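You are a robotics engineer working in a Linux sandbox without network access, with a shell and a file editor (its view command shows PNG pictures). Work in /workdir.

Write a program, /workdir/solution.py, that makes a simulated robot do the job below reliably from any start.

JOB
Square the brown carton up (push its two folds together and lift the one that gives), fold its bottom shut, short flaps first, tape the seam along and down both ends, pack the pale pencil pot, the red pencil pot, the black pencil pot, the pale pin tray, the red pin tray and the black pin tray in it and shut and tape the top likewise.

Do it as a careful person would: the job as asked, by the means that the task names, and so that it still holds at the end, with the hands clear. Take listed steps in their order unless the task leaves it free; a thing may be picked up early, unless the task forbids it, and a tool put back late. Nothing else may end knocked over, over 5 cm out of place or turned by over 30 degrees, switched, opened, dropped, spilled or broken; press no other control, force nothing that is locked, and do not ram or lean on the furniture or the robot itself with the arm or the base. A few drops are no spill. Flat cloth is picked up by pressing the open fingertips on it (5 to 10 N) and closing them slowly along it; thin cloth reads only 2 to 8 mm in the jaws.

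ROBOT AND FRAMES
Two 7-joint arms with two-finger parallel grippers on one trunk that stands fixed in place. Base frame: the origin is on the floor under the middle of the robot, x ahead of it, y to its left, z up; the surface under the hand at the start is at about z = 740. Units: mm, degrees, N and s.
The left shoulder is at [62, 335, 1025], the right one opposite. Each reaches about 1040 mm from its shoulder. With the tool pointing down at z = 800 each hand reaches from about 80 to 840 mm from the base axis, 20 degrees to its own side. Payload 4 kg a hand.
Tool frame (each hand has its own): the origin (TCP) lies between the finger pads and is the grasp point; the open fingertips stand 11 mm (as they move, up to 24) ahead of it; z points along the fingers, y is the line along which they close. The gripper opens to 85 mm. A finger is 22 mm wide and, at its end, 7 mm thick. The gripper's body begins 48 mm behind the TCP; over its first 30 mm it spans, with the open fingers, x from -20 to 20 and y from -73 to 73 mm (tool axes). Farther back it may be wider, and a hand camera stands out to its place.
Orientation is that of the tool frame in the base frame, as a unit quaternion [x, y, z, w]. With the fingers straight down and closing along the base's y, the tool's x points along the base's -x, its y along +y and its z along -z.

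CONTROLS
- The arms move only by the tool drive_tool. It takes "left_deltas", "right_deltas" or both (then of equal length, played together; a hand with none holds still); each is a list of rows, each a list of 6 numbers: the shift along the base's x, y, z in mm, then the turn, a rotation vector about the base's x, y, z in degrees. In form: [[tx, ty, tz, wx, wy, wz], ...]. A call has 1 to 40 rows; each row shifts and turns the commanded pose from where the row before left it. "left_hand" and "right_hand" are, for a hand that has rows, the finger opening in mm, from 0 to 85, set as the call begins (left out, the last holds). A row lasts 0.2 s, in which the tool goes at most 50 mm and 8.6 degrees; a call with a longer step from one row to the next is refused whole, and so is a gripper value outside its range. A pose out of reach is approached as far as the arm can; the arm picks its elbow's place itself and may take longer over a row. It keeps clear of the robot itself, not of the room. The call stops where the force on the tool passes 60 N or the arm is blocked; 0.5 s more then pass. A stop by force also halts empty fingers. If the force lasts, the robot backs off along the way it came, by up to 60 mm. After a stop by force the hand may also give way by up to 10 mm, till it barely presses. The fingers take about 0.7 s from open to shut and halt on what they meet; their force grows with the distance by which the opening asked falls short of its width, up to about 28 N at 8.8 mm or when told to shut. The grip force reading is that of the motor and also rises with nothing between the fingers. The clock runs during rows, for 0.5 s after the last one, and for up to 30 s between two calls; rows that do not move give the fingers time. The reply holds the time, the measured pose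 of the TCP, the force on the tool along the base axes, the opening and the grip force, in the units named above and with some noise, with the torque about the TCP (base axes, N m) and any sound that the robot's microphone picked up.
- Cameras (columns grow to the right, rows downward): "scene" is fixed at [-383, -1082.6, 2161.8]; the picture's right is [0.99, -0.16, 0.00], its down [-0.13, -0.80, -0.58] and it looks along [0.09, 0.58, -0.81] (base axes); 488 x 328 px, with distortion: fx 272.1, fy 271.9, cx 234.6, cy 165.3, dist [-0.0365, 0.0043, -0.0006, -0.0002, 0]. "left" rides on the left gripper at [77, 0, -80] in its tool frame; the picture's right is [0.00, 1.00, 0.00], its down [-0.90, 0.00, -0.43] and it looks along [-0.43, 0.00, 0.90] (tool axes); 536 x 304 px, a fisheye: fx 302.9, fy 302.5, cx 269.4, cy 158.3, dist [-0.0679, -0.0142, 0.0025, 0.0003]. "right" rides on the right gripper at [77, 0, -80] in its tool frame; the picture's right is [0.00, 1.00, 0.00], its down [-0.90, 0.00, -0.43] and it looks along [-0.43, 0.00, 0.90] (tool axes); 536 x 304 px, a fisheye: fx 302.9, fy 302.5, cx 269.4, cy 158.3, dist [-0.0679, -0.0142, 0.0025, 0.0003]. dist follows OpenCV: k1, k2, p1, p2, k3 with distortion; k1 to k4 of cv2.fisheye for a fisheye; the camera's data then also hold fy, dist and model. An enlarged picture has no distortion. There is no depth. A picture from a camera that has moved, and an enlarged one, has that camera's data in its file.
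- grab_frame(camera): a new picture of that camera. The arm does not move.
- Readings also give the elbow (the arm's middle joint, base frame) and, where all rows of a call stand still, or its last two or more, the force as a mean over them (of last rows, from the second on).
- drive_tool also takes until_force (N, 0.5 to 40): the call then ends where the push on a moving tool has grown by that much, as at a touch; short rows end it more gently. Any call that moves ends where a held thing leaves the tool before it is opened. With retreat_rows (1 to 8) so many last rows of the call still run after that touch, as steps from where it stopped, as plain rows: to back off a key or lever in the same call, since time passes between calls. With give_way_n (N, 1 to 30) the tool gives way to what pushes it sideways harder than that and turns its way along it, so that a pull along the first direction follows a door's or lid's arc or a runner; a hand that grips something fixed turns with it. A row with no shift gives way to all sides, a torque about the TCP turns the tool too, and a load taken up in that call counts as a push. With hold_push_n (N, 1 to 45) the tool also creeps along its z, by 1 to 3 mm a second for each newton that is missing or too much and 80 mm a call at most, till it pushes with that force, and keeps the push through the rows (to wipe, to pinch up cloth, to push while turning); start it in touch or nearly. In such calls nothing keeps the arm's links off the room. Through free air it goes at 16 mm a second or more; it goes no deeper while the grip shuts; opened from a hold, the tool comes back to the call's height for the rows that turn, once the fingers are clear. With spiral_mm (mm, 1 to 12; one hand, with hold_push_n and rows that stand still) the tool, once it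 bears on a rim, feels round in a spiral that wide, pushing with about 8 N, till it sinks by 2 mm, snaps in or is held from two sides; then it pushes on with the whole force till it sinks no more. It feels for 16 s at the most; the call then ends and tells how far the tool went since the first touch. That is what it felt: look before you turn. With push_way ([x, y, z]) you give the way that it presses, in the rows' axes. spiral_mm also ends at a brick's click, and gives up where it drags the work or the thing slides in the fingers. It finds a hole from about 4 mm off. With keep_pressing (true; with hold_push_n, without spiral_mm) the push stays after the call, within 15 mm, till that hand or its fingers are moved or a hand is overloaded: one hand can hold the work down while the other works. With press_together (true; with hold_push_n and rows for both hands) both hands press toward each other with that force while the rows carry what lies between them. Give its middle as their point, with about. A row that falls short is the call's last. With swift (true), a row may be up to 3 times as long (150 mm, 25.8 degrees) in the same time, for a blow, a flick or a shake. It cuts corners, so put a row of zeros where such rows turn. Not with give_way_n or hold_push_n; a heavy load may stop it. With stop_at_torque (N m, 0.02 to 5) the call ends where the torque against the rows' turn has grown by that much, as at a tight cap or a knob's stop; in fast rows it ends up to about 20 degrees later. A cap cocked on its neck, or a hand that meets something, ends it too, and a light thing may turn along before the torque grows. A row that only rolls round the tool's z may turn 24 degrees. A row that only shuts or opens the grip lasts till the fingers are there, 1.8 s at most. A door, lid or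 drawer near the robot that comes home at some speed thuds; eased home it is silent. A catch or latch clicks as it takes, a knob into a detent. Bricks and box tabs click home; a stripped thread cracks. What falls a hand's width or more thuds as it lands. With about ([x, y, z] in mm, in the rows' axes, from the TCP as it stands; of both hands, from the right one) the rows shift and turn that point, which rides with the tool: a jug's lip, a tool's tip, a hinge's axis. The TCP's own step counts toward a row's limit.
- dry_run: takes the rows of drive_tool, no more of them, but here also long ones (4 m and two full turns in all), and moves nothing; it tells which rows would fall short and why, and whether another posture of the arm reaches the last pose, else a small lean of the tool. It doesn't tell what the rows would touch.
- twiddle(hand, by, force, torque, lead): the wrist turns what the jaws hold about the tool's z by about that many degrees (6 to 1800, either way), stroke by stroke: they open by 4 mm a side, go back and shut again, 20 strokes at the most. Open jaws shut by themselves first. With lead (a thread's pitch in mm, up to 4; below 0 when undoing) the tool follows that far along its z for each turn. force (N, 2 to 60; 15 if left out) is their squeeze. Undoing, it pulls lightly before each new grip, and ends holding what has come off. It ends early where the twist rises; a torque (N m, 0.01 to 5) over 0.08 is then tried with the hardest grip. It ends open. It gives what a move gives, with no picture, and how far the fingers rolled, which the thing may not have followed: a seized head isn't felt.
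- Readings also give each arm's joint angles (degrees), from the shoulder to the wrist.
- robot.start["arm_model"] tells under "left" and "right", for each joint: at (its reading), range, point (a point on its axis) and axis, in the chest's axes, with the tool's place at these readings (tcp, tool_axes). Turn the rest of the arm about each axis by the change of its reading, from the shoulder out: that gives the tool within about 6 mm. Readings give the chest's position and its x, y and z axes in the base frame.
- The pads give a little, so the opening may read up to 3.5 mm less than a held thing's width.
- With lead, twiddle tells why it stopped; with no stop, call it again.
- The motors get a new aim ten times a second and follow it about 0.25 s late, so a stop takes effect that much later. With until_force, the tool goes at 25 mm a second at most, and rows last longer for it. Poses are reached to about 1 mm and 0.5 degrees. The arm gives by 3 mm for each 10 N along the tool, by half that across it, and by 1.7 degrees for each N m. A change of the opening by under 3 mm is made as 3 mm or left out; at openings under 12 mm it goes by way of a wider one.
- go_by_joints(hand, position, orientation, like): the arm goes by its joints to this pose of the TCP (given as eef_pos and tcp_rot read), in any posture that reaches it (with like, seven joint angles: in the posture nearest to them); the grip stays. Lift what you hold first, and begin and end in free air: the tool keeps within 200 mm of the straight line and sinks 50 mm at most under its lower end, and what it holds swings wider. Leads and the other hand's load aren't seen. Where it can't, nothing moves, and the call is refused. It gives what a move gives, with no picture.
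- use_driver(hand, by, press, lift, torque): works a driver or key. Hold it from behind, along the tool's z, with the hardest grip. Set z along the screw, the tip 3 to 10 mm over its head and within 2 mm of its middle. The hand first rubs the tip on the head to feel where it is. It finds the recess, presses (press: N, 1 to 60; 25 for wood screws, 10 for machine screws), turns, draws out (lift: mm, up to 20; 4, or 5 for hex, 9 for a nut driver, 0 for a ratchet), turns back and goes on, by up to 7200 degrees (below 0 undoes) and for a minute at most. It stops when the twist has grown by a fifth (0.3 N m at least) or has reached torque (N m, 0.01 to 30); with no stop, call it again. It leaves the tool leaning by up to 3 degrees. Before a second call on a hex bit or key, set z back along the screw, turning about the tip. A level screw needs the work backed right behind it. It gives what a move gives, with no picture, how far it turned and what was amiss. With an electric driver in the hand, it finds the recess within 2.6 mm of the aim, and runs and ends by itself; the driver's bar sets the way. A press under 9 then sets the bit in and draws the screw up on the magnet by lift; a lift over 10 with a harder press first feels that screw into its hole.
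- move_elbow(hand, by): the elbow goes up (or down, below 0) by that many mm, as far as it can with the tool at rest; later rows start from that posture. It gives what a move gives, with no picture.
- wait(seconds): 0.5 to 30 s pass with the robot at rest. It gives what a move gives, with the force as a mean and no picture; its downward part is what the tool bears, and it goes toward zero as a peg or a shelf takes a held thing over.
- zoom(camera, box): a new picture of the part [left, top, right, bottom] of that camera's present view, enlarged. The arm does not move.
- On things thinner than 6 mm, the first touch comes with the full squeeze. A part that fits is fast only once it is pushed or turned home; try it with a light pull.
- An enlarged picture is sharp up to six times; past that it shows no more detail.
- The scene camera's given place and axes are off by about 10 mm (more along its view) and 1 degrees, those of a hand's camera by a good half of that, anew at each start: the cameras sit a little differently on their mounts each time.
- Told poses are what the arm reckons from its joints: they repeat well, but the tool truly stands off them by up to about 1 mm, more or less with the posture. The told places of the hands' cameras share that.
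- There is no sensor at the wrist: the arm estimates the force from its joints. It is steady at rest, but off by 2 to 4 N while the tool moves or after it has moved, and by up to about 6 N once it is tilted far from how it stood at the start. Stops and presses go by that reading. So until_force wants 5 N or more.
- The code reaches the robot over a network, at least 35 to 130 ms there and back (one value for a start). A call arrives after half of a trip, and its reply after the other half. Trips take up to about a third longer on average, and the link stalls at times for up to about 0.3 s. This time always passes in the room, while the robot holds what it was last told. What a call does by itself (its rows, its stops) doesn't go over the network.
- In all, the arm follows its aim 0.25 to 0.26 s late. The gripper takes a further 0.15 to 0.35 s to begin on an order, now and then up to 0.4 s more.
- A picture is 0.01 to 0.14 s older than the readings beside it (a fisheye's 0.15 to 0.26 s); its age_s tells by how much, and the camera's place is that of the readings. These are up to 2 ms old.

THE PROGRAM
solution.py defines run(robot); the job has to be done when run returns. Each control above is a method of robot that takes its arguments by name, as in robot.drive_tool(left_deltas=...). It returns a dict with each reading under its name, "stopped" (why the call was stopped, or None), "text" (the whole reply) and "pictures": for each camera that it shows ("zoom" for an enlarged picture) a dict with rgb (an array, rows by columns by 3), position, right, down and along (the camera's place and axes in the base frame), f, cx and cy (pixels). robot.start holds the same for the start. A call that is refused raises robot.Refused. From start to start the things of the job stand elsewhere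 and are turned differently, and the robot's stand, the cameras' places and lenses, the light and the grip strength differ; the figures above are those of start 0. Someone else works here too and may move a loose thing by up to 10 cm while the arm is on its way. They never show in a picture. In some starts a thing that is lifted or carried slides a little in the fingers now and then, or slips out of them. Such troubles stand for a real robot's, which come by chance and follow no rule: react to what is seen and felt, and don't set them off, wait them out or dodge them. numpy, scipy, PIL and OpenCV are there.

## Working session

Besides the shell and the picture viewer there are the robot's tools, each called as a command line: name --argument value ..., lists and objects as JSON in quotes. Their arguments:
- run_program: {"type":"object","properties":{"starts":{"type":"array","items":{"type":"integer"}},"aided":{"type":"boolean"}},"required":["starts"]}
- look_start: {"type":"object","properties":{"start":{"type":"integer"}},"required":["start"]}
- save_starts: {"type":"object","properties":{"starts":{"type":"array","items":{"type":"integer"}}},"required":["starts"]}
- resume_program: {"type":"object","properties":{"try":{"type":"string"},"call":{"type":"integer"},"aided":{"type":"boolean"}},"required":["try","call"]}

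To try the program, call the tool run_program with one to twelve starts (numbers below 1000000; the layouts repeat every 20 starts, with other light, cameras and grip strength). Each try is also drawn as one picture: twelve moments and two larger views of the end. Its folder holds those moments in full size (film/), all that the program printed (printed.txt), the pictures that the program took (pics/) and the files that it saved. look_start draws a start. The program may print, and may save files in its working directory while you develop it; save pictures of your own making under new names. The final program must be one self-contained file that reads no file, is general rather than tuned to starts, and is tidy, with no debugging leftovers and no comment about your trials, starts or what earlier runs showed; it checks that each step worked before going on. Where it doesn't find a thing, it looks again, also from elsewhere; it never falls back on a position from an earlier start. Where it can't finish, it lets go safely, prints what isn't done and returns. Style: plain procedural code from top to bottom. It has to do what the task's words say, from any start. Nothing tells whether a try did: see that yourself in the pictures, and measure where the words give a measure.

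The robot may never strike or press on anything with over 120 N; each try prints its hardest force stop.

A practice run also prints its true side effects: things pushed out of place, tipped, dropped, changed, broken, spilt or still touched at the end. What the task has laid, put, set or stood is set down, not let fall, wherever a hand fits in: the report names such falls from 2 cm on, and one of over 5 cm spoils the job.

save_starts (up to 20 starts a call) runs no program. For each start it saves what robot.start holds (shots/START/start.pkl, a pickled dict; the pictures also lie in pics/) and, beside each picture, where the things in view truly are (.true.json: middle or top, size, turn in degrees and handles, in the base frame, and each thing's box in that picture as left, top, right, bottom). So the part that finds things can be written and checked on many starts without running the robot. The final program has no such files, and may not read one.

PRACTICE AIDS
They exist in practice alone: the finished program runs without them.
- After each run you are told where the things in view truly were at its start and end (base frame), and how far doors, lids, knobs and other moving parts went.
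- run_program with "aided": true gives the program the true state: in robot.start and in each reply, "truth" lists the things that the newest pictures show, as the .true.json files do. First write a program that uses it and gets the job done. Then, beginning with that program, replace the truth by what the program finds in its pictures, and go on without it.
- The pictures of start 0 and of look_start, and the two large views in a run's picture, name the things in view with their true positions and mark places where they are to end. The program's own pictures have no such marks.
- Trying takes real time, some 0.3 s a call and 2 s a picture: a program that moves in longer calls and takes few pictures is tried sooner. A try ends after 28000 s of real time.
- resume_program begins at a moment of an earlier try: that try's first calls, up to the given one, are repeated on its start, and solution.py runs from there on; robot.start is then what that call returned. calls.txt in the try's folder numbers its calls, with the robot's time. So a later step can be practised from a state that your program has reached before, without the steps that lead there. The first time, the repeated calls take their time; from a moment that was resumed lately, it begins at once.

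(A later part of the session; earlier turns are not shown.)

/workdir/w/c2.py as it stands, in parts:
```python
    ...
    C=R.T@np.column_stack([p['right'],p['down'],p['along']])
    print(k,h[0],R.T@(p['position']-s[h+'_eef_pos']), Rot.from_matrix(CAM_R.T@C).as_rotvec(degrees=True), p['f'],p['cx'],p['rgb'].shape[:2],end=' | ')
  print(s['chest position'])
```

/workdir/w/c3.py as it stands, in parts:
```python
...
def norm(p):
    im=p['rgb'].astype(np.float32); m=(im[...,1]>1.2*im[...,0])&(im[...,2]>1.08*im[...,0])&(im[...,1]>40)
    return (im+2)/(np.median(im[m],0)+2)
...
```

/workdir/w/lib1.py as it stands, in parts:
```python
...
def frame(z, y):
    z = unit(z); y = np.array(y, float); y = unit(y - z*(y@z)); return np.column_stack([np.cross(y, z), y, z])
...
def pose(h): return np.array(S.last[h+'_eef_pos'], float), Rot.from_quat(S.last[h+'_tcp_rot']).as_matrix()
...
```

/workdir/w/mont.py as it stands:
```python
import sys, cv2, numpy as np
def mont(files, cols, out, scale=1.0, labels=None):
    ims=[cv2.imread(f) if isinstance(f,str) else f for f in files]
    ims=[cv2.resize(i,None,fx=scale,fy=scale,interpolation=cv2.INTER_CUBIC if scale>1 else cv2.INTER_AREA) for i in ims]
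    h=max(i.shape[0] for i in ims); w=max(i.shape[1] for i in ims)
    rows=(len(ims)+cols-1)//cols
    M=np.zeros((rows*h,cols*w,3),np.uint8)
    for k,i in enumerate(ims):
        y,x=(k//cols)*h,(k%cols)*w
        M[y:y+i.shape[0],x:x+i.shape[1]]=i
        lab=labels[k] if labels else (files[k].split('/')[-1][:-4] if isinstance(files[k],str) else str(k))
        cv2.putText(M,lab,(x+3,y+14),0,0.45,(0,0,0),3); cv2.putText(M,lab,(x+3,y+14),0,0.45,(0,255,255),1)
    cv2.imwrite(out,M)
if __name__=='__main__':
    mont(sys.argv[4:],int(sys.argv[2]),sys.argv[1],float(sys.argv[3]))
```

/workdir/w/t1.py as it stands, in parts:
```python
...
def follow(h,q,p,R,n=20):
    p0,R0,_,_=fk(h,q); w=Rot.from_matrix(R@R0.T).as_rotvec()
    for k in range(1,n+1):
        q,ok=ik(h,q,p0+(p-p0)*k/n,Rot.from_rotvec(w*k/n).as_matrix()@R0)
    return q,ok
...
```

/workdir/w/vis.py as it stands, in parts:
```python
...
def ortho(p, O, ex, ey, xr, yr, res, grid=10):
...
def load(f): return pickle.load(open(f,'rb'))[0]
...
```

View /workdir/w/m.png

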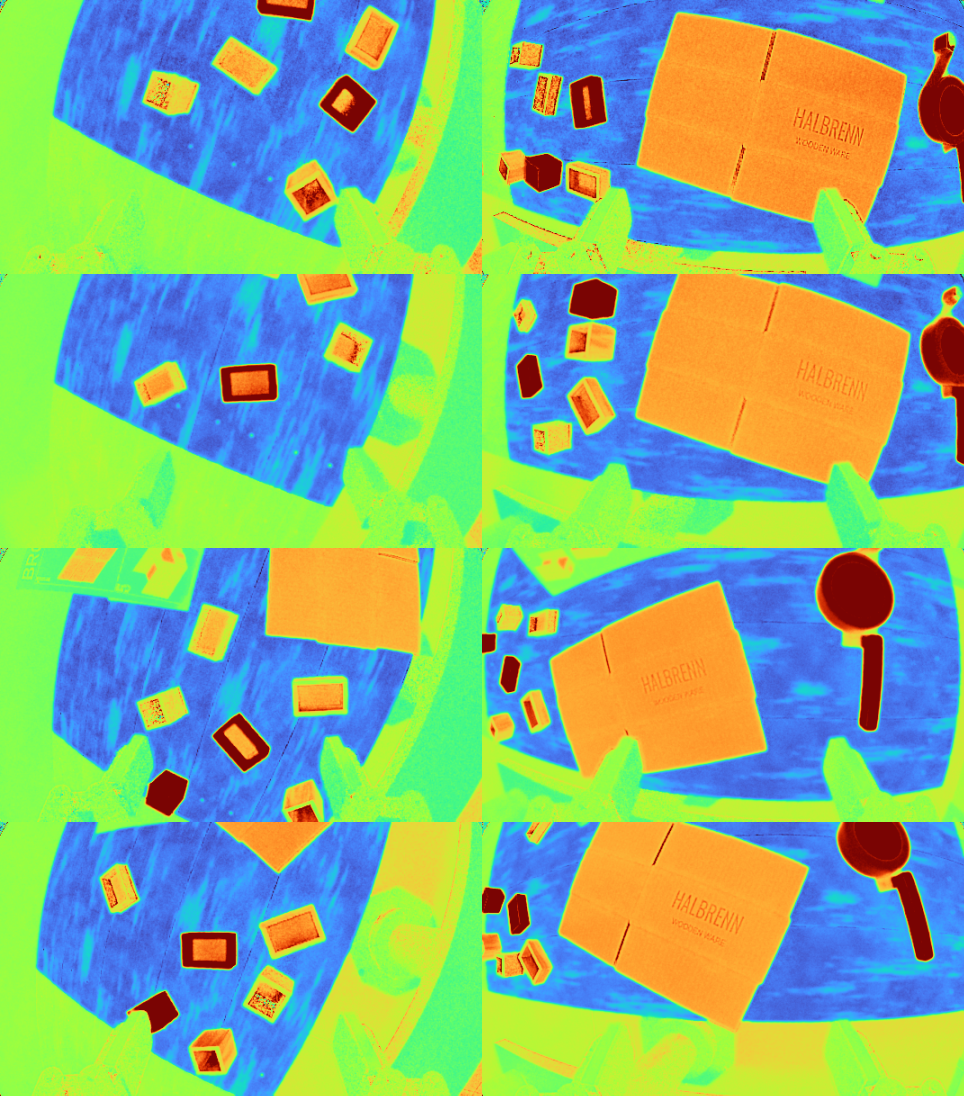

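```bash
cd /workdir; python3 - <<'E'
import sys,pickle,numpy as np,cv2,glob
sys.path.insert(0,'w')
from vis import *
from mont import mont
ims=[]
for k,i in ((3,3),(3,1)):
    p,r=pickle.load(open(f'runs/034_start{k}/right_{i}.pkl','rb'))
    t=dict(centre=[392,-571,769],yaw=10)
    a=np.radians(t['yaw']); ex=np.array([np.cos(a),np.sin(a),0]); ey=np.array([-ex[1],ex[0],0])
    ims.append(ortho(p,np.array(t['centre'])+[0,0,20],ex,ey,(-180,180),(-100,100),0.67,20))
f=sorted(glob.glob('runs/029_start3/pics/*right.png')); print(len(f))
ims+=[cv2.imread(x) for x in (f[0],f[len(f)//2],f[-1])]+[cv2.imread('runs/024_start3/s02_near.png')]
ims=[cv2.resize(i,(int(i.shape[1]*304/i.shape[0]),304)) for i in ims]
mont(ims,2,'w/m.png',1,['']*6)
E
```

```text
10
```

View /workdir/w/m.png

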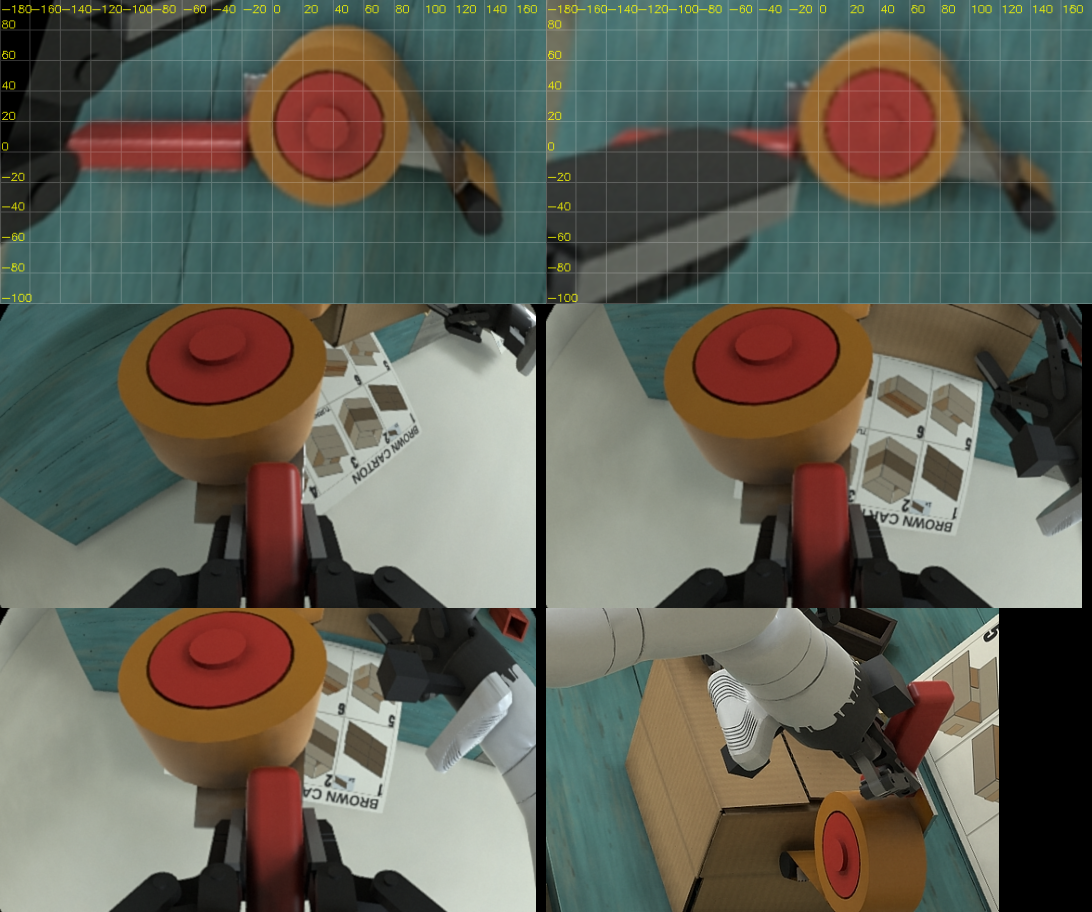

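```bash
cd /workdir; for r in 018 019 020 021 022 023 024; do echo $r; grep -h "leftW" runs/${r}_start3/printed.txt | sed -n '1p;$p' | cut -c1-260; done; grep -h "back\|held\|arc" runs/018_start3/printed.txt runs/017_start3/printed.txt | grep leftW | sed 's/backB.*leftW/leftW/; s/rightB.*|//' | cut -c1-90 | head -20
```

```text
018
rel backW=103.3 frontB=0.0 leftB=0.0 leftT=0.0 leftW=76.7 rightB=-0.0 rightT=-0.0 rightW=76.7 | carton [375.0, -234.0, 742.0] y-90.0 t0
rel backW=103.3 frontB=0.0 leftB=0.0 leftT=0.0 leftW=76.7 rightB=-0.0 rightT=-0.0 rightW=76.7 | carton [375.0, -234.0, 742.0] y-90.0 t0
019
near backW=100.4 frontT=0.0 leftB=0.0 leftT=0.0 leftW=79.6 rightB=-0.0 rightT=-0.0 rightW=79.6 | carton [361.0, -225.0, 742.0] y-92.0 t0 | red tape gun [392.0, -571.0, 769.0] y10.0 t0
free backB=0.0 backW=93.6 leftB=0.0 leftT=0.0 leftW=86.4 rightB=-0.0 rightT=0.0 rightW=86.4 | carton [293.0, -228.0, 869.0] y-92.0 t90
020
near backB=0.0 backW=93.6 frontB=0.2 frontT=0.3 leftB=0.0 leftT=0.0 leftW=86.4 rightB=-0.0 rightT=0.0 rightW=86.4 | carton [293.0, -228.0, 869.0] y-92.0 t90
b20 backB=1.5 backW=91.2 frontB=0.2 frontT=1.2 leftB=59.1 leftT=0.0 leftW=88.8 rightB=59.8 rightT=0.0 rightW=88.8 | carton [291.0, -232.0, 869.0] y-92.0 t90
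021
near backB=0.0 backW=93.6 frontB=0.2 leftB=0.0 leftW=86.4 rightB=-0.0 rightT=0.0 rightW=86.4 | carton [293.0, -228.0, 869.0] y-92.0 t90
free backB=1.5 backW=87.8 frontB=47.5 leftB=84.9 leftT=0.0 leftW=92.2 rightB=88.7 rightW=92.2 | carton [234.0, -157.0, 869.0] y-125.0 t90
022
N0 backB=-1.5 backT=0.4 backW=87.8 frontB=-1.4 leftB=92.4 leftW=92.2 rightB=91.3 rightW=92.2 | carton [295.0, -238.0, 869.0] y-87.0 t90
free backB=48.7 backW=88.2 frontB=52.0 leftB=88.6 leftW=91.8 rightB=88.7 rightT=0.0 rightW=91.8 | carton [296.0, -238.0, 869.0] y-87.0 t90
023
up backB=48.7 backW=88.2 frontB=52.0 leftB=88.6 leftW=91.8 rightB=88.7 rightW=91.8 | carton [296.0, -238.0, 869.0] y-87.0 t90 | red tape gun [384.0, -355.0, 1144.0] y45.0 t63
above backB=48.7 backW=88.2 frontB=52.0 leftB=88.6 leftW=91.8 rightB=88.7 rightW=91.8 | carton [296.0, -238.0, 869.0] y-87.0 t90 | red tape gun [386.0, -357.0, 1143.0] y43.0 t63
024
up backB=48.7 backW=88.2 frontB=52.0 leftB=88.6 leftW=91.8 rightB=88.7 rightT=0.0 rightW=91.8 | carton [296.0, -238.0, 869.0] y-87.0 t90 | red tape gun [399.0, -493.0, 1113.0] y86.0 t91
near backB=86.1 backT=1.1 backW=88.2 frontB=87.2 leftB=89.6 leftT=0.0 leftW=91.8 rightB=89.6 | carton [295.0, -238.0, 869.0] y-87.0 t90 | red tape gun [395.0, -429.0, 1003.0] y87.0 t91
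rel backW=103.3 frontB=0.0 leftB=0.0 leftT=0.0 leftW=76.7  carton [375.0, -234.0, 742.0] y
arc40 backT=0.0 backW=142.0 leftB=0.0 leftT=0.0 leftW=38.0  carton [373.0, -194.0, 742.0] 
arc82 backT=0.0 backW=102.3 leftB=0.0 leftT=0.0 leftW=77.8  carton [374.0, -226.0, 744.0] 
arc100 backT=0.0 backW=84.2 leftB=0.0 leftT=0.0 leftW=95.8  carton [374.0, -232.0, 772.0] 
arc120 leftW=119.6  carton [374.0, -250.0, 805.0] y-90.0 t36
arc135 leftW=135.0  carton [375.0, -266.0, 824.0] y-90.0 t49
arc138 leftW=135.0  carton [375.0, -268.0, 825.0] y-90.0 t50
held leftW=135.0  carton [375.0, -266.0, 827.0] y-90.0 t51
back120 leftW=119.2  carton [375.0, -247.0, 807.0] y-90.0 t37
back100 leftW=97.7  carton [376.0, -231.0, 774.0] y-90.0 t17
back85 leftW=83.2  carton [376.0, -229.0, 749.0] y-90.0 t4
back70 leftW=68.5  carton [376.0, -230.0, 745.0] y-90.0 t2
back60 leftW=59.3  carton [376.0, -220.0, 744.0] y-90.0 t1
```

```bash
mkdir -p /workdir/s; cd /workdir/s; cat > a_head.py <<'E'
"""Square a flat carton up, tape its bottom, pack six things in it and tape its top.

Units are mm, degrees and N in the robot's base frame. A pose is (position, rotation matrix).
The carton's own axes are u (along the seam, from its left end to its right end), v (across
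the seam, away from the robot) and UP.
"""
from itertools import product
from types import SimpleNamespace

import cv2
import numpy as np
from scipy.optimize import least_squares
from scipy.spatial.transform import Rotation

HANDS = ('left', 'right')
SIDE = {'left': -1, 'right': 1}        # the end of the carton, along u, that each hand works at
UP = np.array([0.0, 0.0, 1.0])
TABLE = 740.0

POT, TRAY = (52, 52, 70), (80, 52, 34)
ITEMS = {'pale pencil pot': POT, 'red pencil pot': POT, 'black pencil pot': POT,
         'pale pin tray': TRAY, 'red pin tray': TRAY, 'black pin tray': TRAY}

# The carton's outer half sizes, and the length of its flaps.
HALF_LENGTH, HALF_WIDTH, HALF_HEIGHT, FLAP = 113.0, 83.0, 48.0, 82.0

# The tape gun's own frame: x from the handle to the nose, z along the roll's axle.
GUN_HEIGHT = TABLE + 29
ROLLER = np.array([141.5, -50.5, 0.0])
HUB = np.array([37.5, 8.5, 25.0])

# A hand camera in its tool's frame: place, and axes right, down, along as columns.
CAMERA_AT = np.array([77.0, 0.0, -80.0])
CAMERA_AXES = np.array([[0, 1, 0], [-0.9027, 0, -0.4302], [-0.4302, 0, 0.9027]]).T

now = SimpleNamespace()                # the robot, its last readings and what is known of the scene


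class Failed(Exception):
    """A step did not work and cannot be put right."""


# ---------------------------------------------------------------- geometry

def sin(degrees):
    return np.sin(np.radians(degrees))


def cos(degrees):
    return np.cos(np.radians(degrees))


def unit(vector):
    return np.asarray(vector, float) / np.linalg.norm(vector)


def turn(axis, degrees):
    return Rotation.from_rotvec(unit(axis) * degrees, degrees=True).as_matrix()


def spin(rotation_vector):
    return Rotation.from_rotvec(rotation_vector, degrees=True).as_matrix()


def turn_between(first, second):
    return Rotation.from_matrix(second @ first.T).as_rotvec(degrees=True)


def heading(yaw):
    """The level axes u and v of a thing that is turned by yaw."""
    return np.array([cos(yaw), sin(yaw), 0.0]), np.array([-sin(yaw), cos(yaw), 0.0])


def tool_axes(fingers, camera_side):
    """The tool's rotation, from the way its fingers point and the side its camera is on."""
    z = unit(fingers)
    x = unit(camera_side - z * (camera_side @ z))
    return np.column_stack([x, np.cross(z, x), z])


def shifted(pose, shift):
    return pose[0] + shift, pose[1]


def block(x, y, z):
    return np.array(list(product(x, y, z)), float)


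def drum(x, y, radius, z):
    angles = np.arange(0, 360, 15)
    return np.array([(x + radius * cos(a), y + radius * sin(a), h) for a in angles for h in z])


def tip_reach(gap):
    """How far the fingertips stand ahead of the TCP."""
    return np.interp(gap, [0, 40, 50, 70, 85], [24, 22.7, 22.3, 17, 11])


def hand_blocks(gap):
    """The hand's bulk in the tool frame: fingers, body, camera and wrist."""
    tip, inner = tip_reach(gap), gap / 2
    blocks = []
    for s in (-1, 1):
        blocks += [block((-11, 11), (s * inner, s * (inner + 8)), (tip - 24, tip)),
                   block((-14, 14), (s * inner, s * (inner + 15)), (tip - 40, tip - 24)),
                   block((-20, 20), (s * inner, s * min(73, inner + 36)), (tip - 56, tip - 40)),
                   block((-20, 20), (0, s * min(73, inner + 62)), (-85, tip - 56))]
    return blocks + [block((-36, 36), (-36, 36), (-135, -75)), block((-56, 99), (-18, 18), (-124, -86)),
                     block((-40, 78), (-47, 47), (-160, -135)), block((-44, 44), (-44, 44), (-330, -160))]
E
cat > c_see.py <<'E'


# ---------------------------------------------------------------- shapes of the things
# A shape is a list of convex solids, each given by its corner points. A thing's place is
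# x, y and yaw; for the squared carton its skew and the angles of its eight flaps follow.

def carton_frame(name, place):
    """The squared carton's middle and its axes: u, across the seam, and along the tube."""
    u, v = heading(place[2])
    if name == 'lying carton':
        return np.array([*place[:2], TABLE + 3 + 80 * cos(place[3])]), np.column_stack([u, UP, -v])
    height = HALF_HEIGHT + (FLAP - 1 if name == 'inverted carton' else 2)
    return np.array([*place[:2], TABLE + height]), np.column_stack([u, v, UP])


def carton_shape(name, place):
    middle, axes = carton_frame(name, place)
    u, across, tube = axes.T
    across, end = across * cos(place[3]) + u * sin(place[3]), u * cos(place[3]) - across * sin(place[3])
    solids = [middle + block((-HALF_LENGTH, HALF_LENGTH), (-HALF_WIDTH, HALF_WIDTH),
                             (-HALF_HEIGHT, HALF_HEIGHT)) @ np.array([u, across, tube])]
    walls = [(s * HALF_LENGTH * u, s * end, 77 * across, -4) for s in (-1, 1)]
    walls += [(s * HALF_WIDTH * across, s * axes[:, 1], 108 * u, 0) for s in (-1, 1)]
    for angle, (way, (wall, out, half, drop)) in zip(place[4:], product((tube, -tube), walls)):
        flap = FLAP * (way * cos(angle) - out * sin(angle))
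        solids.append(middle + wall + way * (HALF_HEIGHT + drop)
                      + block((-1, 1), (0, 1), (-3, 0)) @ np.array([half, flap, out * cos(angle) + way * sin(angle)]))
    return solids


def shape(name, place):
    if name in ITEMS:
        length, width, height = ITEMS[name]
        solids = [block((-length / 2, length / 2), (-width / 2, width / 2), (0, height))]
    elif name == 'flat carton':
        solids = [block((-190, 190), (-46, 46), (0, 9)), block((-187, 187), (-129, 129), (0, 9))]
    elif name == 'tape gun':
        solids = [drum(*HUB[:2], 54, (5, 53)), block((-153, -23), (-28, -6), (15, 43)),
                  drum(*ROLLER[:2], 12, (4, 54))]
    elif name == 'leaflet':
        solids = [np.vstack([block((-210, 210), (-97, 97), (0,)), block((-210, 210), (0,), (265,))])]
    else:
        return carton_shape(name, place)
    return [solid @ turn(UP, place[2]).T + [*place[:2], TABLE] for solid in solids]


# ---------------------------------------------------------------- pictures

def ramp(value, low, high):
    return np.clip((value - low) / (high - low), 0, 1)


def read_picture(hand, picture, hands):
    """A picture with its colours taken relative to the table's, and the hands masked out."""
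    rgb = picture['rgb'].astype(np.float32) + 2
    red, green, blue = rgb.transpose(2, 0, 1)
    table = (green > 1.2 * red) & (blue > 1.08 * red) & (green > 40)
    if table.mean() > 0.1 or hand not in now.table_colour:
        now.table_colour[hand] = np.median(rgb[table], axis=0)
    rgb /= now.table_colour[hand]
    red, green, blue = cv2.GaussianBlur(rgb, (0, 0), 0.6).transpose(2, 0, 1)
    shot = SimpleNamespace(hand=hand, picture=picture, rgb=rgb, warm=np.log(2 * red / (green + blue)),
                           yellow=np.log(green / blue), light=np.log((red + green + blue) / 3))
    hidden = np.zeros(rgb.shape[:2], np.uint8)
    eye, axes = camera(shot)
    for (position, rotation), gap in hands:
        for solid in hand_blocks(gap):
            corners = solid @ rotation.T + position
            ahead = (corners - eye) @ axes[:, 2] > 15
            if ahead.sum() >= 4:
                cv2.fillConvexPoly(hidden, cv2.convexHull(project(shot, corners[ahead]).astype(np.int32)), 1)
    shot.clear = 1 - cv2.dilate(hidden, np.ones((15, 15))).astype(np.float32)
    return shot


def camera(shot, mount=None):
    """The camera's place and axes, put right by the error of its mount."""
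    mount = now.mount[shot.hand] if mount is None else mount
    axes = np.column_stack([shot.picture[k] for k in ('right', 'down', 'along')])
    return shot.picture['position'] + axes @ mount[:3], axes @ spin(mount[3:])


def project(shot, points, mount=None):
    eye, axes = camera(shot, mount)
    lens, local = shot.picture, (points - eye) @ axes
    radius = np.hypot(local[..., 0], local[..., 1]) + 1e-9
    angle = np.minimum(np.arctan2(radius, local[..., 2]), 1.4)
    bent = angle * np.polyval([*lens['dist'][::-1], 1], angle ** 2)
    return local[..., :2] * (bent / radius)[..., None] * [lens['f'], lens['fy']] + [lens['cx'], lens['cy']]


def sample(image, pixels):
    return cv2.remap(np.asarray(image, np.float32), pixels.astype(np.float32), None, cv2.INTER_LINEAR)


def colour_of(name, shot):
    """How much each pixel looks like the thing, from 0 to 1."""
    warm, light = shot.warm, shot.light
    if name == 'table':
        return ramp(warm, 0.32, 0.2)
    if name == 'leaflet':
        return ramp(warm, 0.22, 0.3) * ramp(warm, 0.55, 0.45) * ramp(light, 0.1, 0.35)
    if name == 'tape gun':
        return ramp(warm, 0.85, 1.0)
    if 'carton' in name:
        return ramp(warm, 0.5, 0.62) * ramp(warm, 1.15, 0.95)
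    if 'red' in name:
        return ramp(warm, 0.85, 1.1) * ramp(shot.yellow, 0.65, 0.5)
    if 'pale' in name:
        return ramp(warm, 0.35, 0.48) * ramp(warm, 0.8, 0.68) * ramp(light, 0.05, 0.4)
    return ramp(warm, 0.28, 0.42) * ramp(warm, 1.0, 0.8) * ramp(light, -0.1, -0.4)


# ---------------------------------------------------------------- finding things

def level_map(shots, name, height, middle, span, cell):
    """A level cut through the scene: the colour's mean and its greatest value over the shots."""
    steps = np.arange(-span, span + cell / 2, cell)
    grid = np.stack(np.broadcast_arrays(middle[0] + steps[None], middle[1] + steps[:, None], height), -1)
    pixels = [project(shot, grid) for shot in shots]
    seen = np.array([sample(shot.clear, p) for shot, p in zip(shots, pixels)])
    values = seen * [sample(colour_of(name, shot), p) for shot, p in zip(shots, pixels)]
    return values.sum(0) / np.maximum(seen.sum(0), 1), values.max(0), grid


def search(name, shots, guess, span, swing):
    """Rough places of a thing, best first: its colour along its rim, with the table round it."""
    cell, rim = (2.5, 3) if name in ITEMS else (4, 3)
    solids = shape(name, np.r_[0, 0, 0, guess[3:]])
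    solids = solids[:1] if len(solids) > 3 else solids
    height = TABLE if name == 'leaflet' else np.mean([solid[:, 2].max() for solid in solids])
    radius = int(np.linalg.norm(np.vstack(solids)[:, :2], axis=1).max() / cell) + 7
    colour, _, grid = level_map(shots, name, height, guess, span + radius * cell, cell)
    _, table, _ = level_map(shots, 'table', height, guess, span + radius * cell, cell)
    found = []
    for yaw in guess[2] + np.arange(-swing, swing + 1, 10 if name in ITEMS else 3):
        mask = np.zeros((2 * radius + 1,) * 2, np.uint8)
        for solid in solids:
            corners = (solid @ turn(UP, yaw).T)[:, :2] / cell + radius
            cv2.fillConvexPoly(mask, cv2.convexHull(np.round(corners * 16).astype(np.int32)), 1, shift=4)
        inner = mask - cv2.erode(mask, None, iterations=rim)
        outer = cv2.dilate(mask, None, iterations=4) - cv2.dilate(mask, None, iterations=1)
        inside, outside = [cv2.matchTemplate(image.astype(np.float32), (band / band.sum()).astype(np.float32),
                                             cv2.TM_CCORR) for image, band in ((colour, inner), (table, outer))]
        score = inside * (0.2 + outside)
        row, column = np.unravel_index(score.argmax(), score.shape)
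        found.append((score.max(), np.r_[grid[row + radius, column + radius, :2], yaw, guess[3:]]))
    return [place for _, place in sorted(found, key=lambda f: -f[0])]


def outline(solids, shot):
    """Points on the silhouette, as weights of the solids' corners, and its outward normals."""
    corners = np.vstack(solids)
    eye, axes = camera(shot)
    ahead = unit(corners.mean(0) - eye)
    local = (corners - eye) @ tool_axes(ahead, axes[:, 0])
    flat = local[:, :2] / np.maximum(local[:, 2:], 20) * shot.picture['f']
    starts = np.cumsum([0] + [len(solid) for solid in solids])
    rings = [a + cv2.convexHull(flat[a:b].astype(np.float32), returnPoints=False)[:, 0]
             for a, b in zip(starts, starts[1:])]
    first, second = np.concatenate(rings), np.concatenate([np.roll(ring, -1) for ring in rings])
    counts = np.maximum(1, np.linalg.norm(flat[second] - flat[first], axis=1) / 5).astype(int)
    share = np.concatenate([(np.arange(n) + 0.5) / n for n in counts])[:, None]
    first, second = np.repeat(first, counts), np.repeat(second, counts)
    weights = np.eye(len(corners))[first] * (1 - share) + np.eye(len(corners))[second] * share
    along = flat[second] - flat[first]
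    beyond = weights @ flat + 2 * along[:, ::-1] * [1, -1] / (np.linalg.norm(along, axis=1)[:, None] + 1e-9)
    free = np.ones(len(weights), bool)
    for ring in rings:
        edges, offsets = flat[np.roll(ring, -1)] - flat[ring], beyond[:, None] - flat[ring]
        free &= (edges[:, 0] * offsets[..., 1] - edges[:, 1] * offsets[..., 0] < 0).any(1)
    points = weights[free] @ corners
    along = project(shot, points + 0.01 * (corners[second] - corners[first])[free]) - project(shot, points)
    return weights[free], along[:, ::-1] * [1, -1] / (np.linalg.norm(along, axis=1)[:, None] + 1e-9)


def find_edges(shot, inside, pixels, normals, reach):
    """Where, along each normal, the thing gives way to its background (nan: nowhere near)."""
    steps = np.arange(-reach - 3, reach + 3.1, 0.5)
    lines = pixels[:, None] + steps[:, None] * normals[:, None]
    thing, clear = sample(inside, lines) > 0, sample(shot.clear, lines) > 0.99
    crossing = thing[:, 2:-7] & thing[:, 4:-5] & ~thing[:, 5:-4] & ~thing[:, 9:] & clear[:, :-9] & clear[:, 9:]
    rough = steps[4:-5][np.where(crossing, np.abs(steps[4:-5]), np.inf).argmin(1)] + 0.25
    rgb = sample(shot.rgb, lines)
    change = np.gradient(rgb.mean(2), axis=1) ** 2 + 4 * np.gradient(rgb[..., 0] - rgb[..., 1:].mean(2), axis=1) ** 2
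    weight = change ** 1.5 * (np.abs(steps - rough[:, None]) < 2.6) + 1e-12
    middle = len(steps) // 2
    telling = clear[:, middle] & (crossing.any(1) | ~thing[:, middle - 5])
    return np.where(crossing.any(1), weight @ steps / weight.sum(1), np.nan), telling


def fit(model, guess, spread, shots, reaches=(10, 6, 3), inside=lambda shot: shot.warm - 0.28, mounts=None):
    """Fit a model's silhouette to the shots. Returns its values and how well the shots bear it out."""
    values = np.array(guess, float)
    for reach in reaches:
        matches, near, told, drawn = [], 0, 0, 0
        solids = model(values)
        for shot in shots:
            weights, normals = outline(solids, shot)
            pixels = project(shot, weights @ np.vstack(solids))
            offsets, telling = find_edges(shot, inside(shot), pixels, normals, reach)
            good = np.isfinite(offsets)
            matches.append((shot, weights[good], normals[good], (pixels + offsets[:, None] * normals)[good]))
            near += (np.abs(offsets[good]) < 1.5).sum()
            told += telling.sum()
            drawn += (sample(shot.clear, pixels[None]) > 0.99).sum()

        def misses(trial):
            corners = np.vstack(model(trial))
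            errors = np.concatenate([((project(shot, w @ corners, mounts and trial[mounts[shot.hand]]) - edge)
                                      * n).sum(1) for shot, w, n, edge in matches])
            soft = reach / 4
            return np.r_[np.sign(errors) * soft * np.sqrt(np.log1p((errors / soft) ** 2)) / 2, (trial - guess) / spread]

        values = least_squares(misses, values, x_scale=spread, diff_step=None, max_nfev=8).x
        for hand, columns in (mounts or {}).items():
            now.mount[hand] = values[columns]
    return values, near / max(told, 0.3 * drawn, 40)


def spread_of(name):
    return np.array([20, 20, 15] + ([8] + [12] * 8 if name in ('lying carton', 'inverted carton', 'upright carton') else []), float)


def locate(name, shots, guess, span=130, swing=45, trusted=True):
    """A thing's place from the shots, and how sure that is: first where it was, then round about."""
    def refine(place):
        return fit(lambda p: shape(name, p), place, spread_of(name), shots, (12, 8, 4, 3))
    results = [refine(guess)] if trusted else []
    if not results or results[0][1] < 0.75:
        results += [refine(place) for place in search(name, shots, np.array(guess, float), span, swing)[:2]]
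    return max(results, key=lambda result: result[1])


def calibrate(shots):
    """Fit the things and both cameras' mounts together, so that all the shots agree."""
    names = [name for name in now.places if name != 'leaflet']
    mounts = {hand: 3 * len(names) + 6 * i + np.arange(6) for i, hand in enumerate(HANDS)}

    def scene(values):
        return [solid for i, name in enumerate(names) for solid in shape(name, values[3 * i:3 * i + 3])]
    guess = np.r_[np.concatenate([now.places[name] for name in names]), np.zeros(12)]
    spread = np.r_[np.tile([20, 20, 15], len(names)), np.tile([4, 4, 6, 0.8, 0.8, 0.8], 2)]
    values, agreement = fit(scene, guess, spread, shots, (12, 9, 6, 4, 3, 3), mounts=mounts)
    now.places.update({name: values[3 * i:3 * i + 3] for i, name in enumerate(names)})
    return agreement
E
cat > ../w/v1.py <<'E'
import sys,pickle,glob,time
exec(open('/workdir/s/a_head.py').read()+open('/workdir/s/c_see.py').read())
np.set_printoptions(precision=1,suppress=True,linewidth=200)
def tool_of(p):
    R=np.column_stack([p['right'],p['down'],p['along']])@CAMERA_AXES.T; return p['position']-R@CAMERA_AT,R
def load(k):
    d=glob.glob(f'/workdir/runs/03[45]_start{k}')[0]; now.table_colour={}; now.mount={h:np.zeros(6) for h in HANDS}; shots=[]; T={}
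    for i in range(4):
        P={h:pickle.load(open(f'{d}/{h}_{i}.pkl','rb')) for h in HANDS}
        for h in HANDS:
            shots.append(read_picture(h,P[h][0],[(tool_of(P[g][0]),85) for g in HANDS]))
            for t in P[h][1]['truth']: T[t['name']]=t
    tr={n:np.r_[T[n]['centre'][:2],T[n]['yaw']] for n in list(ITEMS)+['leaflet','red tape gun'] if n in T}
    if 'red tape gun' in tr: tr['tape gun']=tr.pop('red tape gun')
    a,b=np.array(T['brown carton left wall']['centre']),np.array(T['brown carton back wall']['centre'])
    tr['flat carton']=np.r_[(a+(b-a)*110/190)[:2],np.degrees(np.arctan2(*(b-a)[1::-1]))]
    return shots,tr
def err(n,p,t):
    d=p[:3]-t; per=90 if 'pot' in n else 360 if 'gun' in n else 180; d[2]=(d[2]+per/2)%per-per/2; return d
def draw(shot,things,scale=2):
    im=cv2.resize(shot.picture['rgb'][:,:,::-1],None,fx=scale,fy=scale,interpolation=cv2.INTER_CUBIC)
    im[cv2.resize(shot.clear,None,fx=scale,fy=scale)<0.5,0]=160
    for s in things:
        w,n=outline(s,shot); px=project(shot,w@np.vstack(s))
        for q in px: cv2.circle(im,tuple(((q+0.5)*scale-0.5).round().astype(int).tolist()),1,(0,255,255),-1)
    return im
START={'flat carton':((470,-260,-90),260,45),'tape gun':((480,-550,0),250,60),'leaflet':((740,-240,-90),260,36)}
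for n in ITEMS: START[n]=((480,140,0),380,45 if 'pot' in n else 90)
if __name__=='__main__':
  for k in map(int,sys.argv[1:]):
    t0=time.time(); shots,tr=load(k); now.places={}
    for n,(g,span,sw) in START.items(): now.places[n]=search(n,shots,np.array(g,float),span,sw)[0]
    t1=time.time()
    print(k,'rough',' '.join(str(err(n,now.places[n],tr[n]).round().astype(int)) for n in START if n in tr))
    a=calibrate(shots); t2=time.time()
    print('   fine',' '.join(str(err(n,now.places[n],tr[n])) for n in START if n in tr))
    print('   agree %.2f'%a,now.mount['left'],now.mount['right'],'t %.1f %.1f'%(t1-t0,t2-t1))
  cv2.imwrite('/workdir/w/m.png',np.vstack([np.hstack([draw(shots[i+j],[shape(n,p) for n,p in now.places.items()],1.5) for j in (0,1)]) for i in (0,6)]))
E
cd ..; python3 w/v1.py 0 2 3
```

```text
0 rough [2 1 0] [ 0  2 10] [ 3  2 -7] [-8  3 -1] [ 2  2 -1] [1 3 0] [-1  4 -4]
   fine [-0.4 -0.2 -0.1] [-0.4  0.8  0.5] [-0.5  0.4  0.6] [-1.6  1.3  0.4] [0.3 0.6 0. ] [0.1 1.4 0.3] [-0.5  1.9 -0.2]
   agree 0.95 [1.4 4.6 3.3 0.8 0.2 0.4] [ 0.9  1.7  1.7 -0.2  0.1 -0.2] t 2.7 5.9
2 rough [ 4 -2  2] [ 5  0 -2] [  3   2 -12] [ 8 -4  1] [113 -10  55] [ 128 -203   77] [ -1 -14  -3]
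   fine [ 1.1 -0.3  0. ] [0.7 1.1 0.4] [0.4 2.  0.3] [0.4 0.8 1.6] [103.  -25.5  52.5] [ 123.4 -216.    79. ] [-0.4  2.   0.1]
   agree 0.89 [ -3.9   6.5 -22.   -0.3  -1.1   0.6] [ 1.8  2.5  8.9 -0.1 -0.7 -0.3] t 2.2 4.8
3 rough [ 1 -1  0] [-2 15 -1] [ 9 -1  0] [-2  1  7] [4 0 3] [ 15  -8 -18] [2 2 0] [ 2 -6 -2] [-1  1 -4]
   fine [0.7 0.3 0.2] [-0.1  2.9  0.4] [ 9. -1.  0.] [ 0.7  0.8 -0.2] [0.7 0.8 0.4] [ 1.1  0.8 -0.3] [ 0.8  0.8 -0.5] [ 0.8  0.9 -0.3] [0.2 1.  0.4]
   agree 0.97 [-1.  -3.1 -1.2 -0.3 -0.1  0.7] [-2.4 -2.6 -4.9 -0.3  0.8 -0.3] t 2.2 5.3
```

```bash
cd /workdir; python3 - <<'E'
s=open('s/c_see.py').read()
s=s.replace("""    return [place for _, place in sorted(found, key=lambda f: -f[0])]
""","""    found.sort(key=lambda entry: -entry[0])
    places = []
    for score, place in found:
        if score >= 0.65 * found[0][0] and all(np.abs(place - other).max() > 20 for other in places):
            places.append(place)
    return places[:3]
""")
s=s.replace("search(name, shots, np.array(guess, float), span, swing)[:2]]","search(name, shots, np.array(guess, float), span, swing)]")
s=s.replace("np.zeros(12)]\n","now.mount['left'], now.mount['right']]\n").replace("[4, 4, 6, 0.8, 0.8, 0.8]","[6, 6, 12, 1, 1, 1]").replace("(12, 9, 6, 4, 3, 3)","(12, 8, 5, 3)")
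open('s/c_see.py','w').write(s)
s=open('w/v1.py').read()
s=s.replace("""    print(k,'rough',' '.join(str(err(n,now.places[n],tr[n]).round().astype(int)) for n in START if n in tr))
    a=calibrate(shots); t2=time.time()
    print('   fine',' '.join(str(err(n,now.places[n],tr[n])) for n in START if n in tr))
    print('   agree %.2f'%a,now.mount['left'],now.mount['right'],'t %.1f %.1f'%(t1-t0,t2-t1))""","""    calibrate(shots); sure={}
    for n,(g,span,sw) in START.items(): now.places[n],sure[n]=locate(n,shots,g,span,sw,False)
    a=calibrate(shots); t2=time.time(); E={n:err(n,now.places[n],tr[n]) for n in START if n in tr}
    I=np.array([E[n] for n in ITEMS if n in E])
    print(k,' '.join(n[0]+str(E[n]) for n in E if n not in ITEMS),'items',I.mean(0),np.abs(I).max(0),'sure',[int(100*x) for x in sure.values()],'z %.0f %.0f'%(now.mount['left'][2],now.mount['right'][2]),'t %.0f'%(t2-t0))
    pickle.dump((now.mount,now.places),open(f'/workdir/w/cal{k}.pkl','wb'))""")
open('w/v1.py','w').write(s)
E
python3 w/v1.py 0 1 2 3 4 5 6 > w/o1.txt & python3 w/v1.py 7 8 10 13 16 18 9 > w/o2.txt; wait; cat w/o1.txt w/o2.txt
```

```text
0 f[-0.4 -0.2 -0.1] items [-0.5  1.1  0.3] [1.6 1.9 0.6] sure [81, 87, 74, 99, 100, 100, 99, 100, 99] z 3 2 t 30
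1 f[ 1.4 -0.8 -0.2] t[0.5 1.5 0.8] items [ 0.8 -0.2 -0.1] [1.4 0.9 0.4] sure [91, 90, 86, 100, 100, 100, 99, 99, 96] z 5 -3 t 26
2 f[ 1.  -0.4 -0. ] items [-0.   1.3  0.4] [0.5 1.9 1.3] sure [89, 90, 75, 99, 99, 98, 100, 100, 99] z -22 9 t 28
3 f[0.6 0.3 0.2] t[-0.1  2.8  0.5] l[ 2.2  1.  -0.1] items [ 0.7  0.9 -0. ] [1.1 1.  0.5] sure [89, 92, 75, 100, 100, 100, 100, 100, 96] z -1 -5 t 25
4 f[0.9 0.5 0.3] t[ 0.5  2.5 -0.1] items [0.7 1.2 0.1] [1.2 2.7 0.6] sure [92, 93, 74, 100, 100, 100, 100, 100, 96] z -18 1 t 34
5 f[0.5 0.4 0.1] t[-0.8  1.2  0.2] items [ 1.1  1.3 -0.1] [1.9 2.3 0.5] sure [89, 94, 78, 100, 100, 100, 100, 100, 99] z -8 10 t 29
6 f[ 0.1 -0.3  0.2] t[-1.2  1.3  0.8] items [-0.2  1.1  0. ] [0.9 2.3 0.6] sure [90, 95, 78, 99, 100, 97, 100, 100, 99] z -5 8 t 29
7 f[-0.3 -1.7  0.1] t[-0.5  0.7  0. ] items [-1.1 -0.7 -0.1] [1.7 1.5 0.4] sure [93, 94, 81, 100, 100, 99, 99, 100, 100] z -10 0 t 30
8 f[ 2.  -2.2  0.4] l[ 4.  -0.4 -0.5] items [ 1.6 -0.6  0.3] [2.3 1.1 0.7] sure [97, 95, 75, 100, 100, 98, 100, 100, 100] z 3 3 t 22
10 f[ 1.4 -0.4 -0.1] t[0.3 1.4 0.3] items [1.  0.5 0.4] [2.  1.4 2.1] sure [89, 94, 74, 100, 100, 98, 99, 100, 93] z -7 6 t 33
13 f[0.4 1.4 0.1] t[-0.6  2.1  0.3] items [0.2 1.1 0.1] [1.  1.8 0.9] sure [93, 91, 84, 100, 98, 97, 100, 100, 94] z 6 5 t 25
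16 f[0.5 0.2 0.2] t[-0.1  3.   0.4] items [ 0.5  0.7 -0.1] [0.9 1.1 0.5] sure [90, 91, 75, 100, 100, 99, 100, 100, 98] z -10 -1 t 33
18 f[2.7 0.3 0.3] items [1.1 0.9 0.1] [1.5 1.4 0.9] sure [88, 98, 83, 100, 100, 100, 100, 99, 99] z 8 1 t 29
9 f[-0.2  1.1  0. ] t[-1.8  1.8 -0.2] items [ 1.2  0.6 -0.1] [1.9 1.4 0.7] sure [94, 93, 80, 100, 100, 100, 100, 100, 93] z 13 9 t 30
```

```bash
cd /workdir; cat > w/v2.py <<'E'
exec(open('/workdir/w/v1.py').read().split("if __name__")[0])
def gun(p,d):
    s=[drum(37.5,8.5,d[0],(d[1],d[2])), block((d[3],-23),(d[4]-11,d[4]+11),(29-d[5],29+d[5])), drum(d[6],d[7],d[8],(d[9],d[10]))]
    return [x@turn(UP,p[2]).T+[*p[:2],TABLE] for x in s]
def flat(p,d):
    s=[block((-d[0],d[0]),(-46,46),(0,d[1])), block((-d[2],d[2]),(-d[3],d[3]),(0,d[1]))]
    return [x@turn(UP,p[2]).T+[*p[:2],TABLE] for x in s]
for k in (1,3,5,7,10,16):
    shots,tr=load(k); now.mount,now.places=pickle.load(open(f'/workdir/w/cal{k}.pkl','rb'))
    g=now.places['tape gun']
    v,a=fit(lambda x:gun(x[:3],x[3:]),np.r_[g,54,5,53,-153,-17,14,141.5,-50.5,12,4,54],np.r_[5,5,0.3,[3]*11],shots,(4,3,3))
    print(k,'gun',v[:3]-tr['tape gun'],v[3:],round(a,2),end=' ')
    v,a=fit(lambda x:flat(x[:3],x[3:]),np.r_[now.places['flat carton'],190,9,187,129],np.r_[5,5,2,[4]*4],shots,(4,3,3))
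    print('flat',v[:3]-tr['flat carton'],v[3:],round(a,2))
cv2.imwrite('/workdir/w/m.png',np.vstack([np.hstack([draw(shots[i+j],[shape(n,p) for n,p in now.places.items()],1.5) for j in (0,1)]) for i in (2,6)]))
E
python3 w/v2.py
```

```text
1 gun [0.7 1.4 0.8] [  54.5    4.9   52.8 -152.5  -17.    13.7  141.   -50.3   12.4    4.5   53.8] 0.91 flat [ 1.6 -0.7 -0.2] [190.3  10.2 186.6 129.2] 0.9
3 gun [0.1 2.7 0.5] [  54.3    5.1   52.8 -152.   -16.8   13.7  141.   -50.3   12.3    4.2   54.2] 0.94 flat [0.7 0.3 0.1] [190.3   9.9 186.2 129.2] 0.91
5 gun [-0.7  1.5  0.2] [  54.     5.3   53.3 -151.   -17.5   13.3  141.2  -50.8   12.4    4.1   54.4] 0.96 flat [0.7 0.6 0.1] [190.7  10.8 186.2 128.6] 0.91
7 gun [-0.6  0.7  0. ] [  54.2    5.1   53.3 -151.1  -17.    13.3  141.3  -50.6   12.4    3.4   53.5] 0.97 flat [ 0.1 -1.5  0.1] [190.4  12.3 186.4 128.7] 0.93
10 gun [0.2 1.4 0.3] [  54.2    4.4   53.5 -151.7  -17.    13.4  141.2  -50.4   12.5    3.1   53.3] 0.97 flat [ 1.3 -0.3 -0.1] [191.   12.3 186.7 128.5] 0.89
16 gun [0.1 3.1 0.4] [  54.3    5.7   53.  -152.6  -17.1   13.4  140.7  -50.4   12.6    4.    52.8] 0.94 flat [0.5 0.  0.2] [190.   10.2 186.  129.1] 0.89
```

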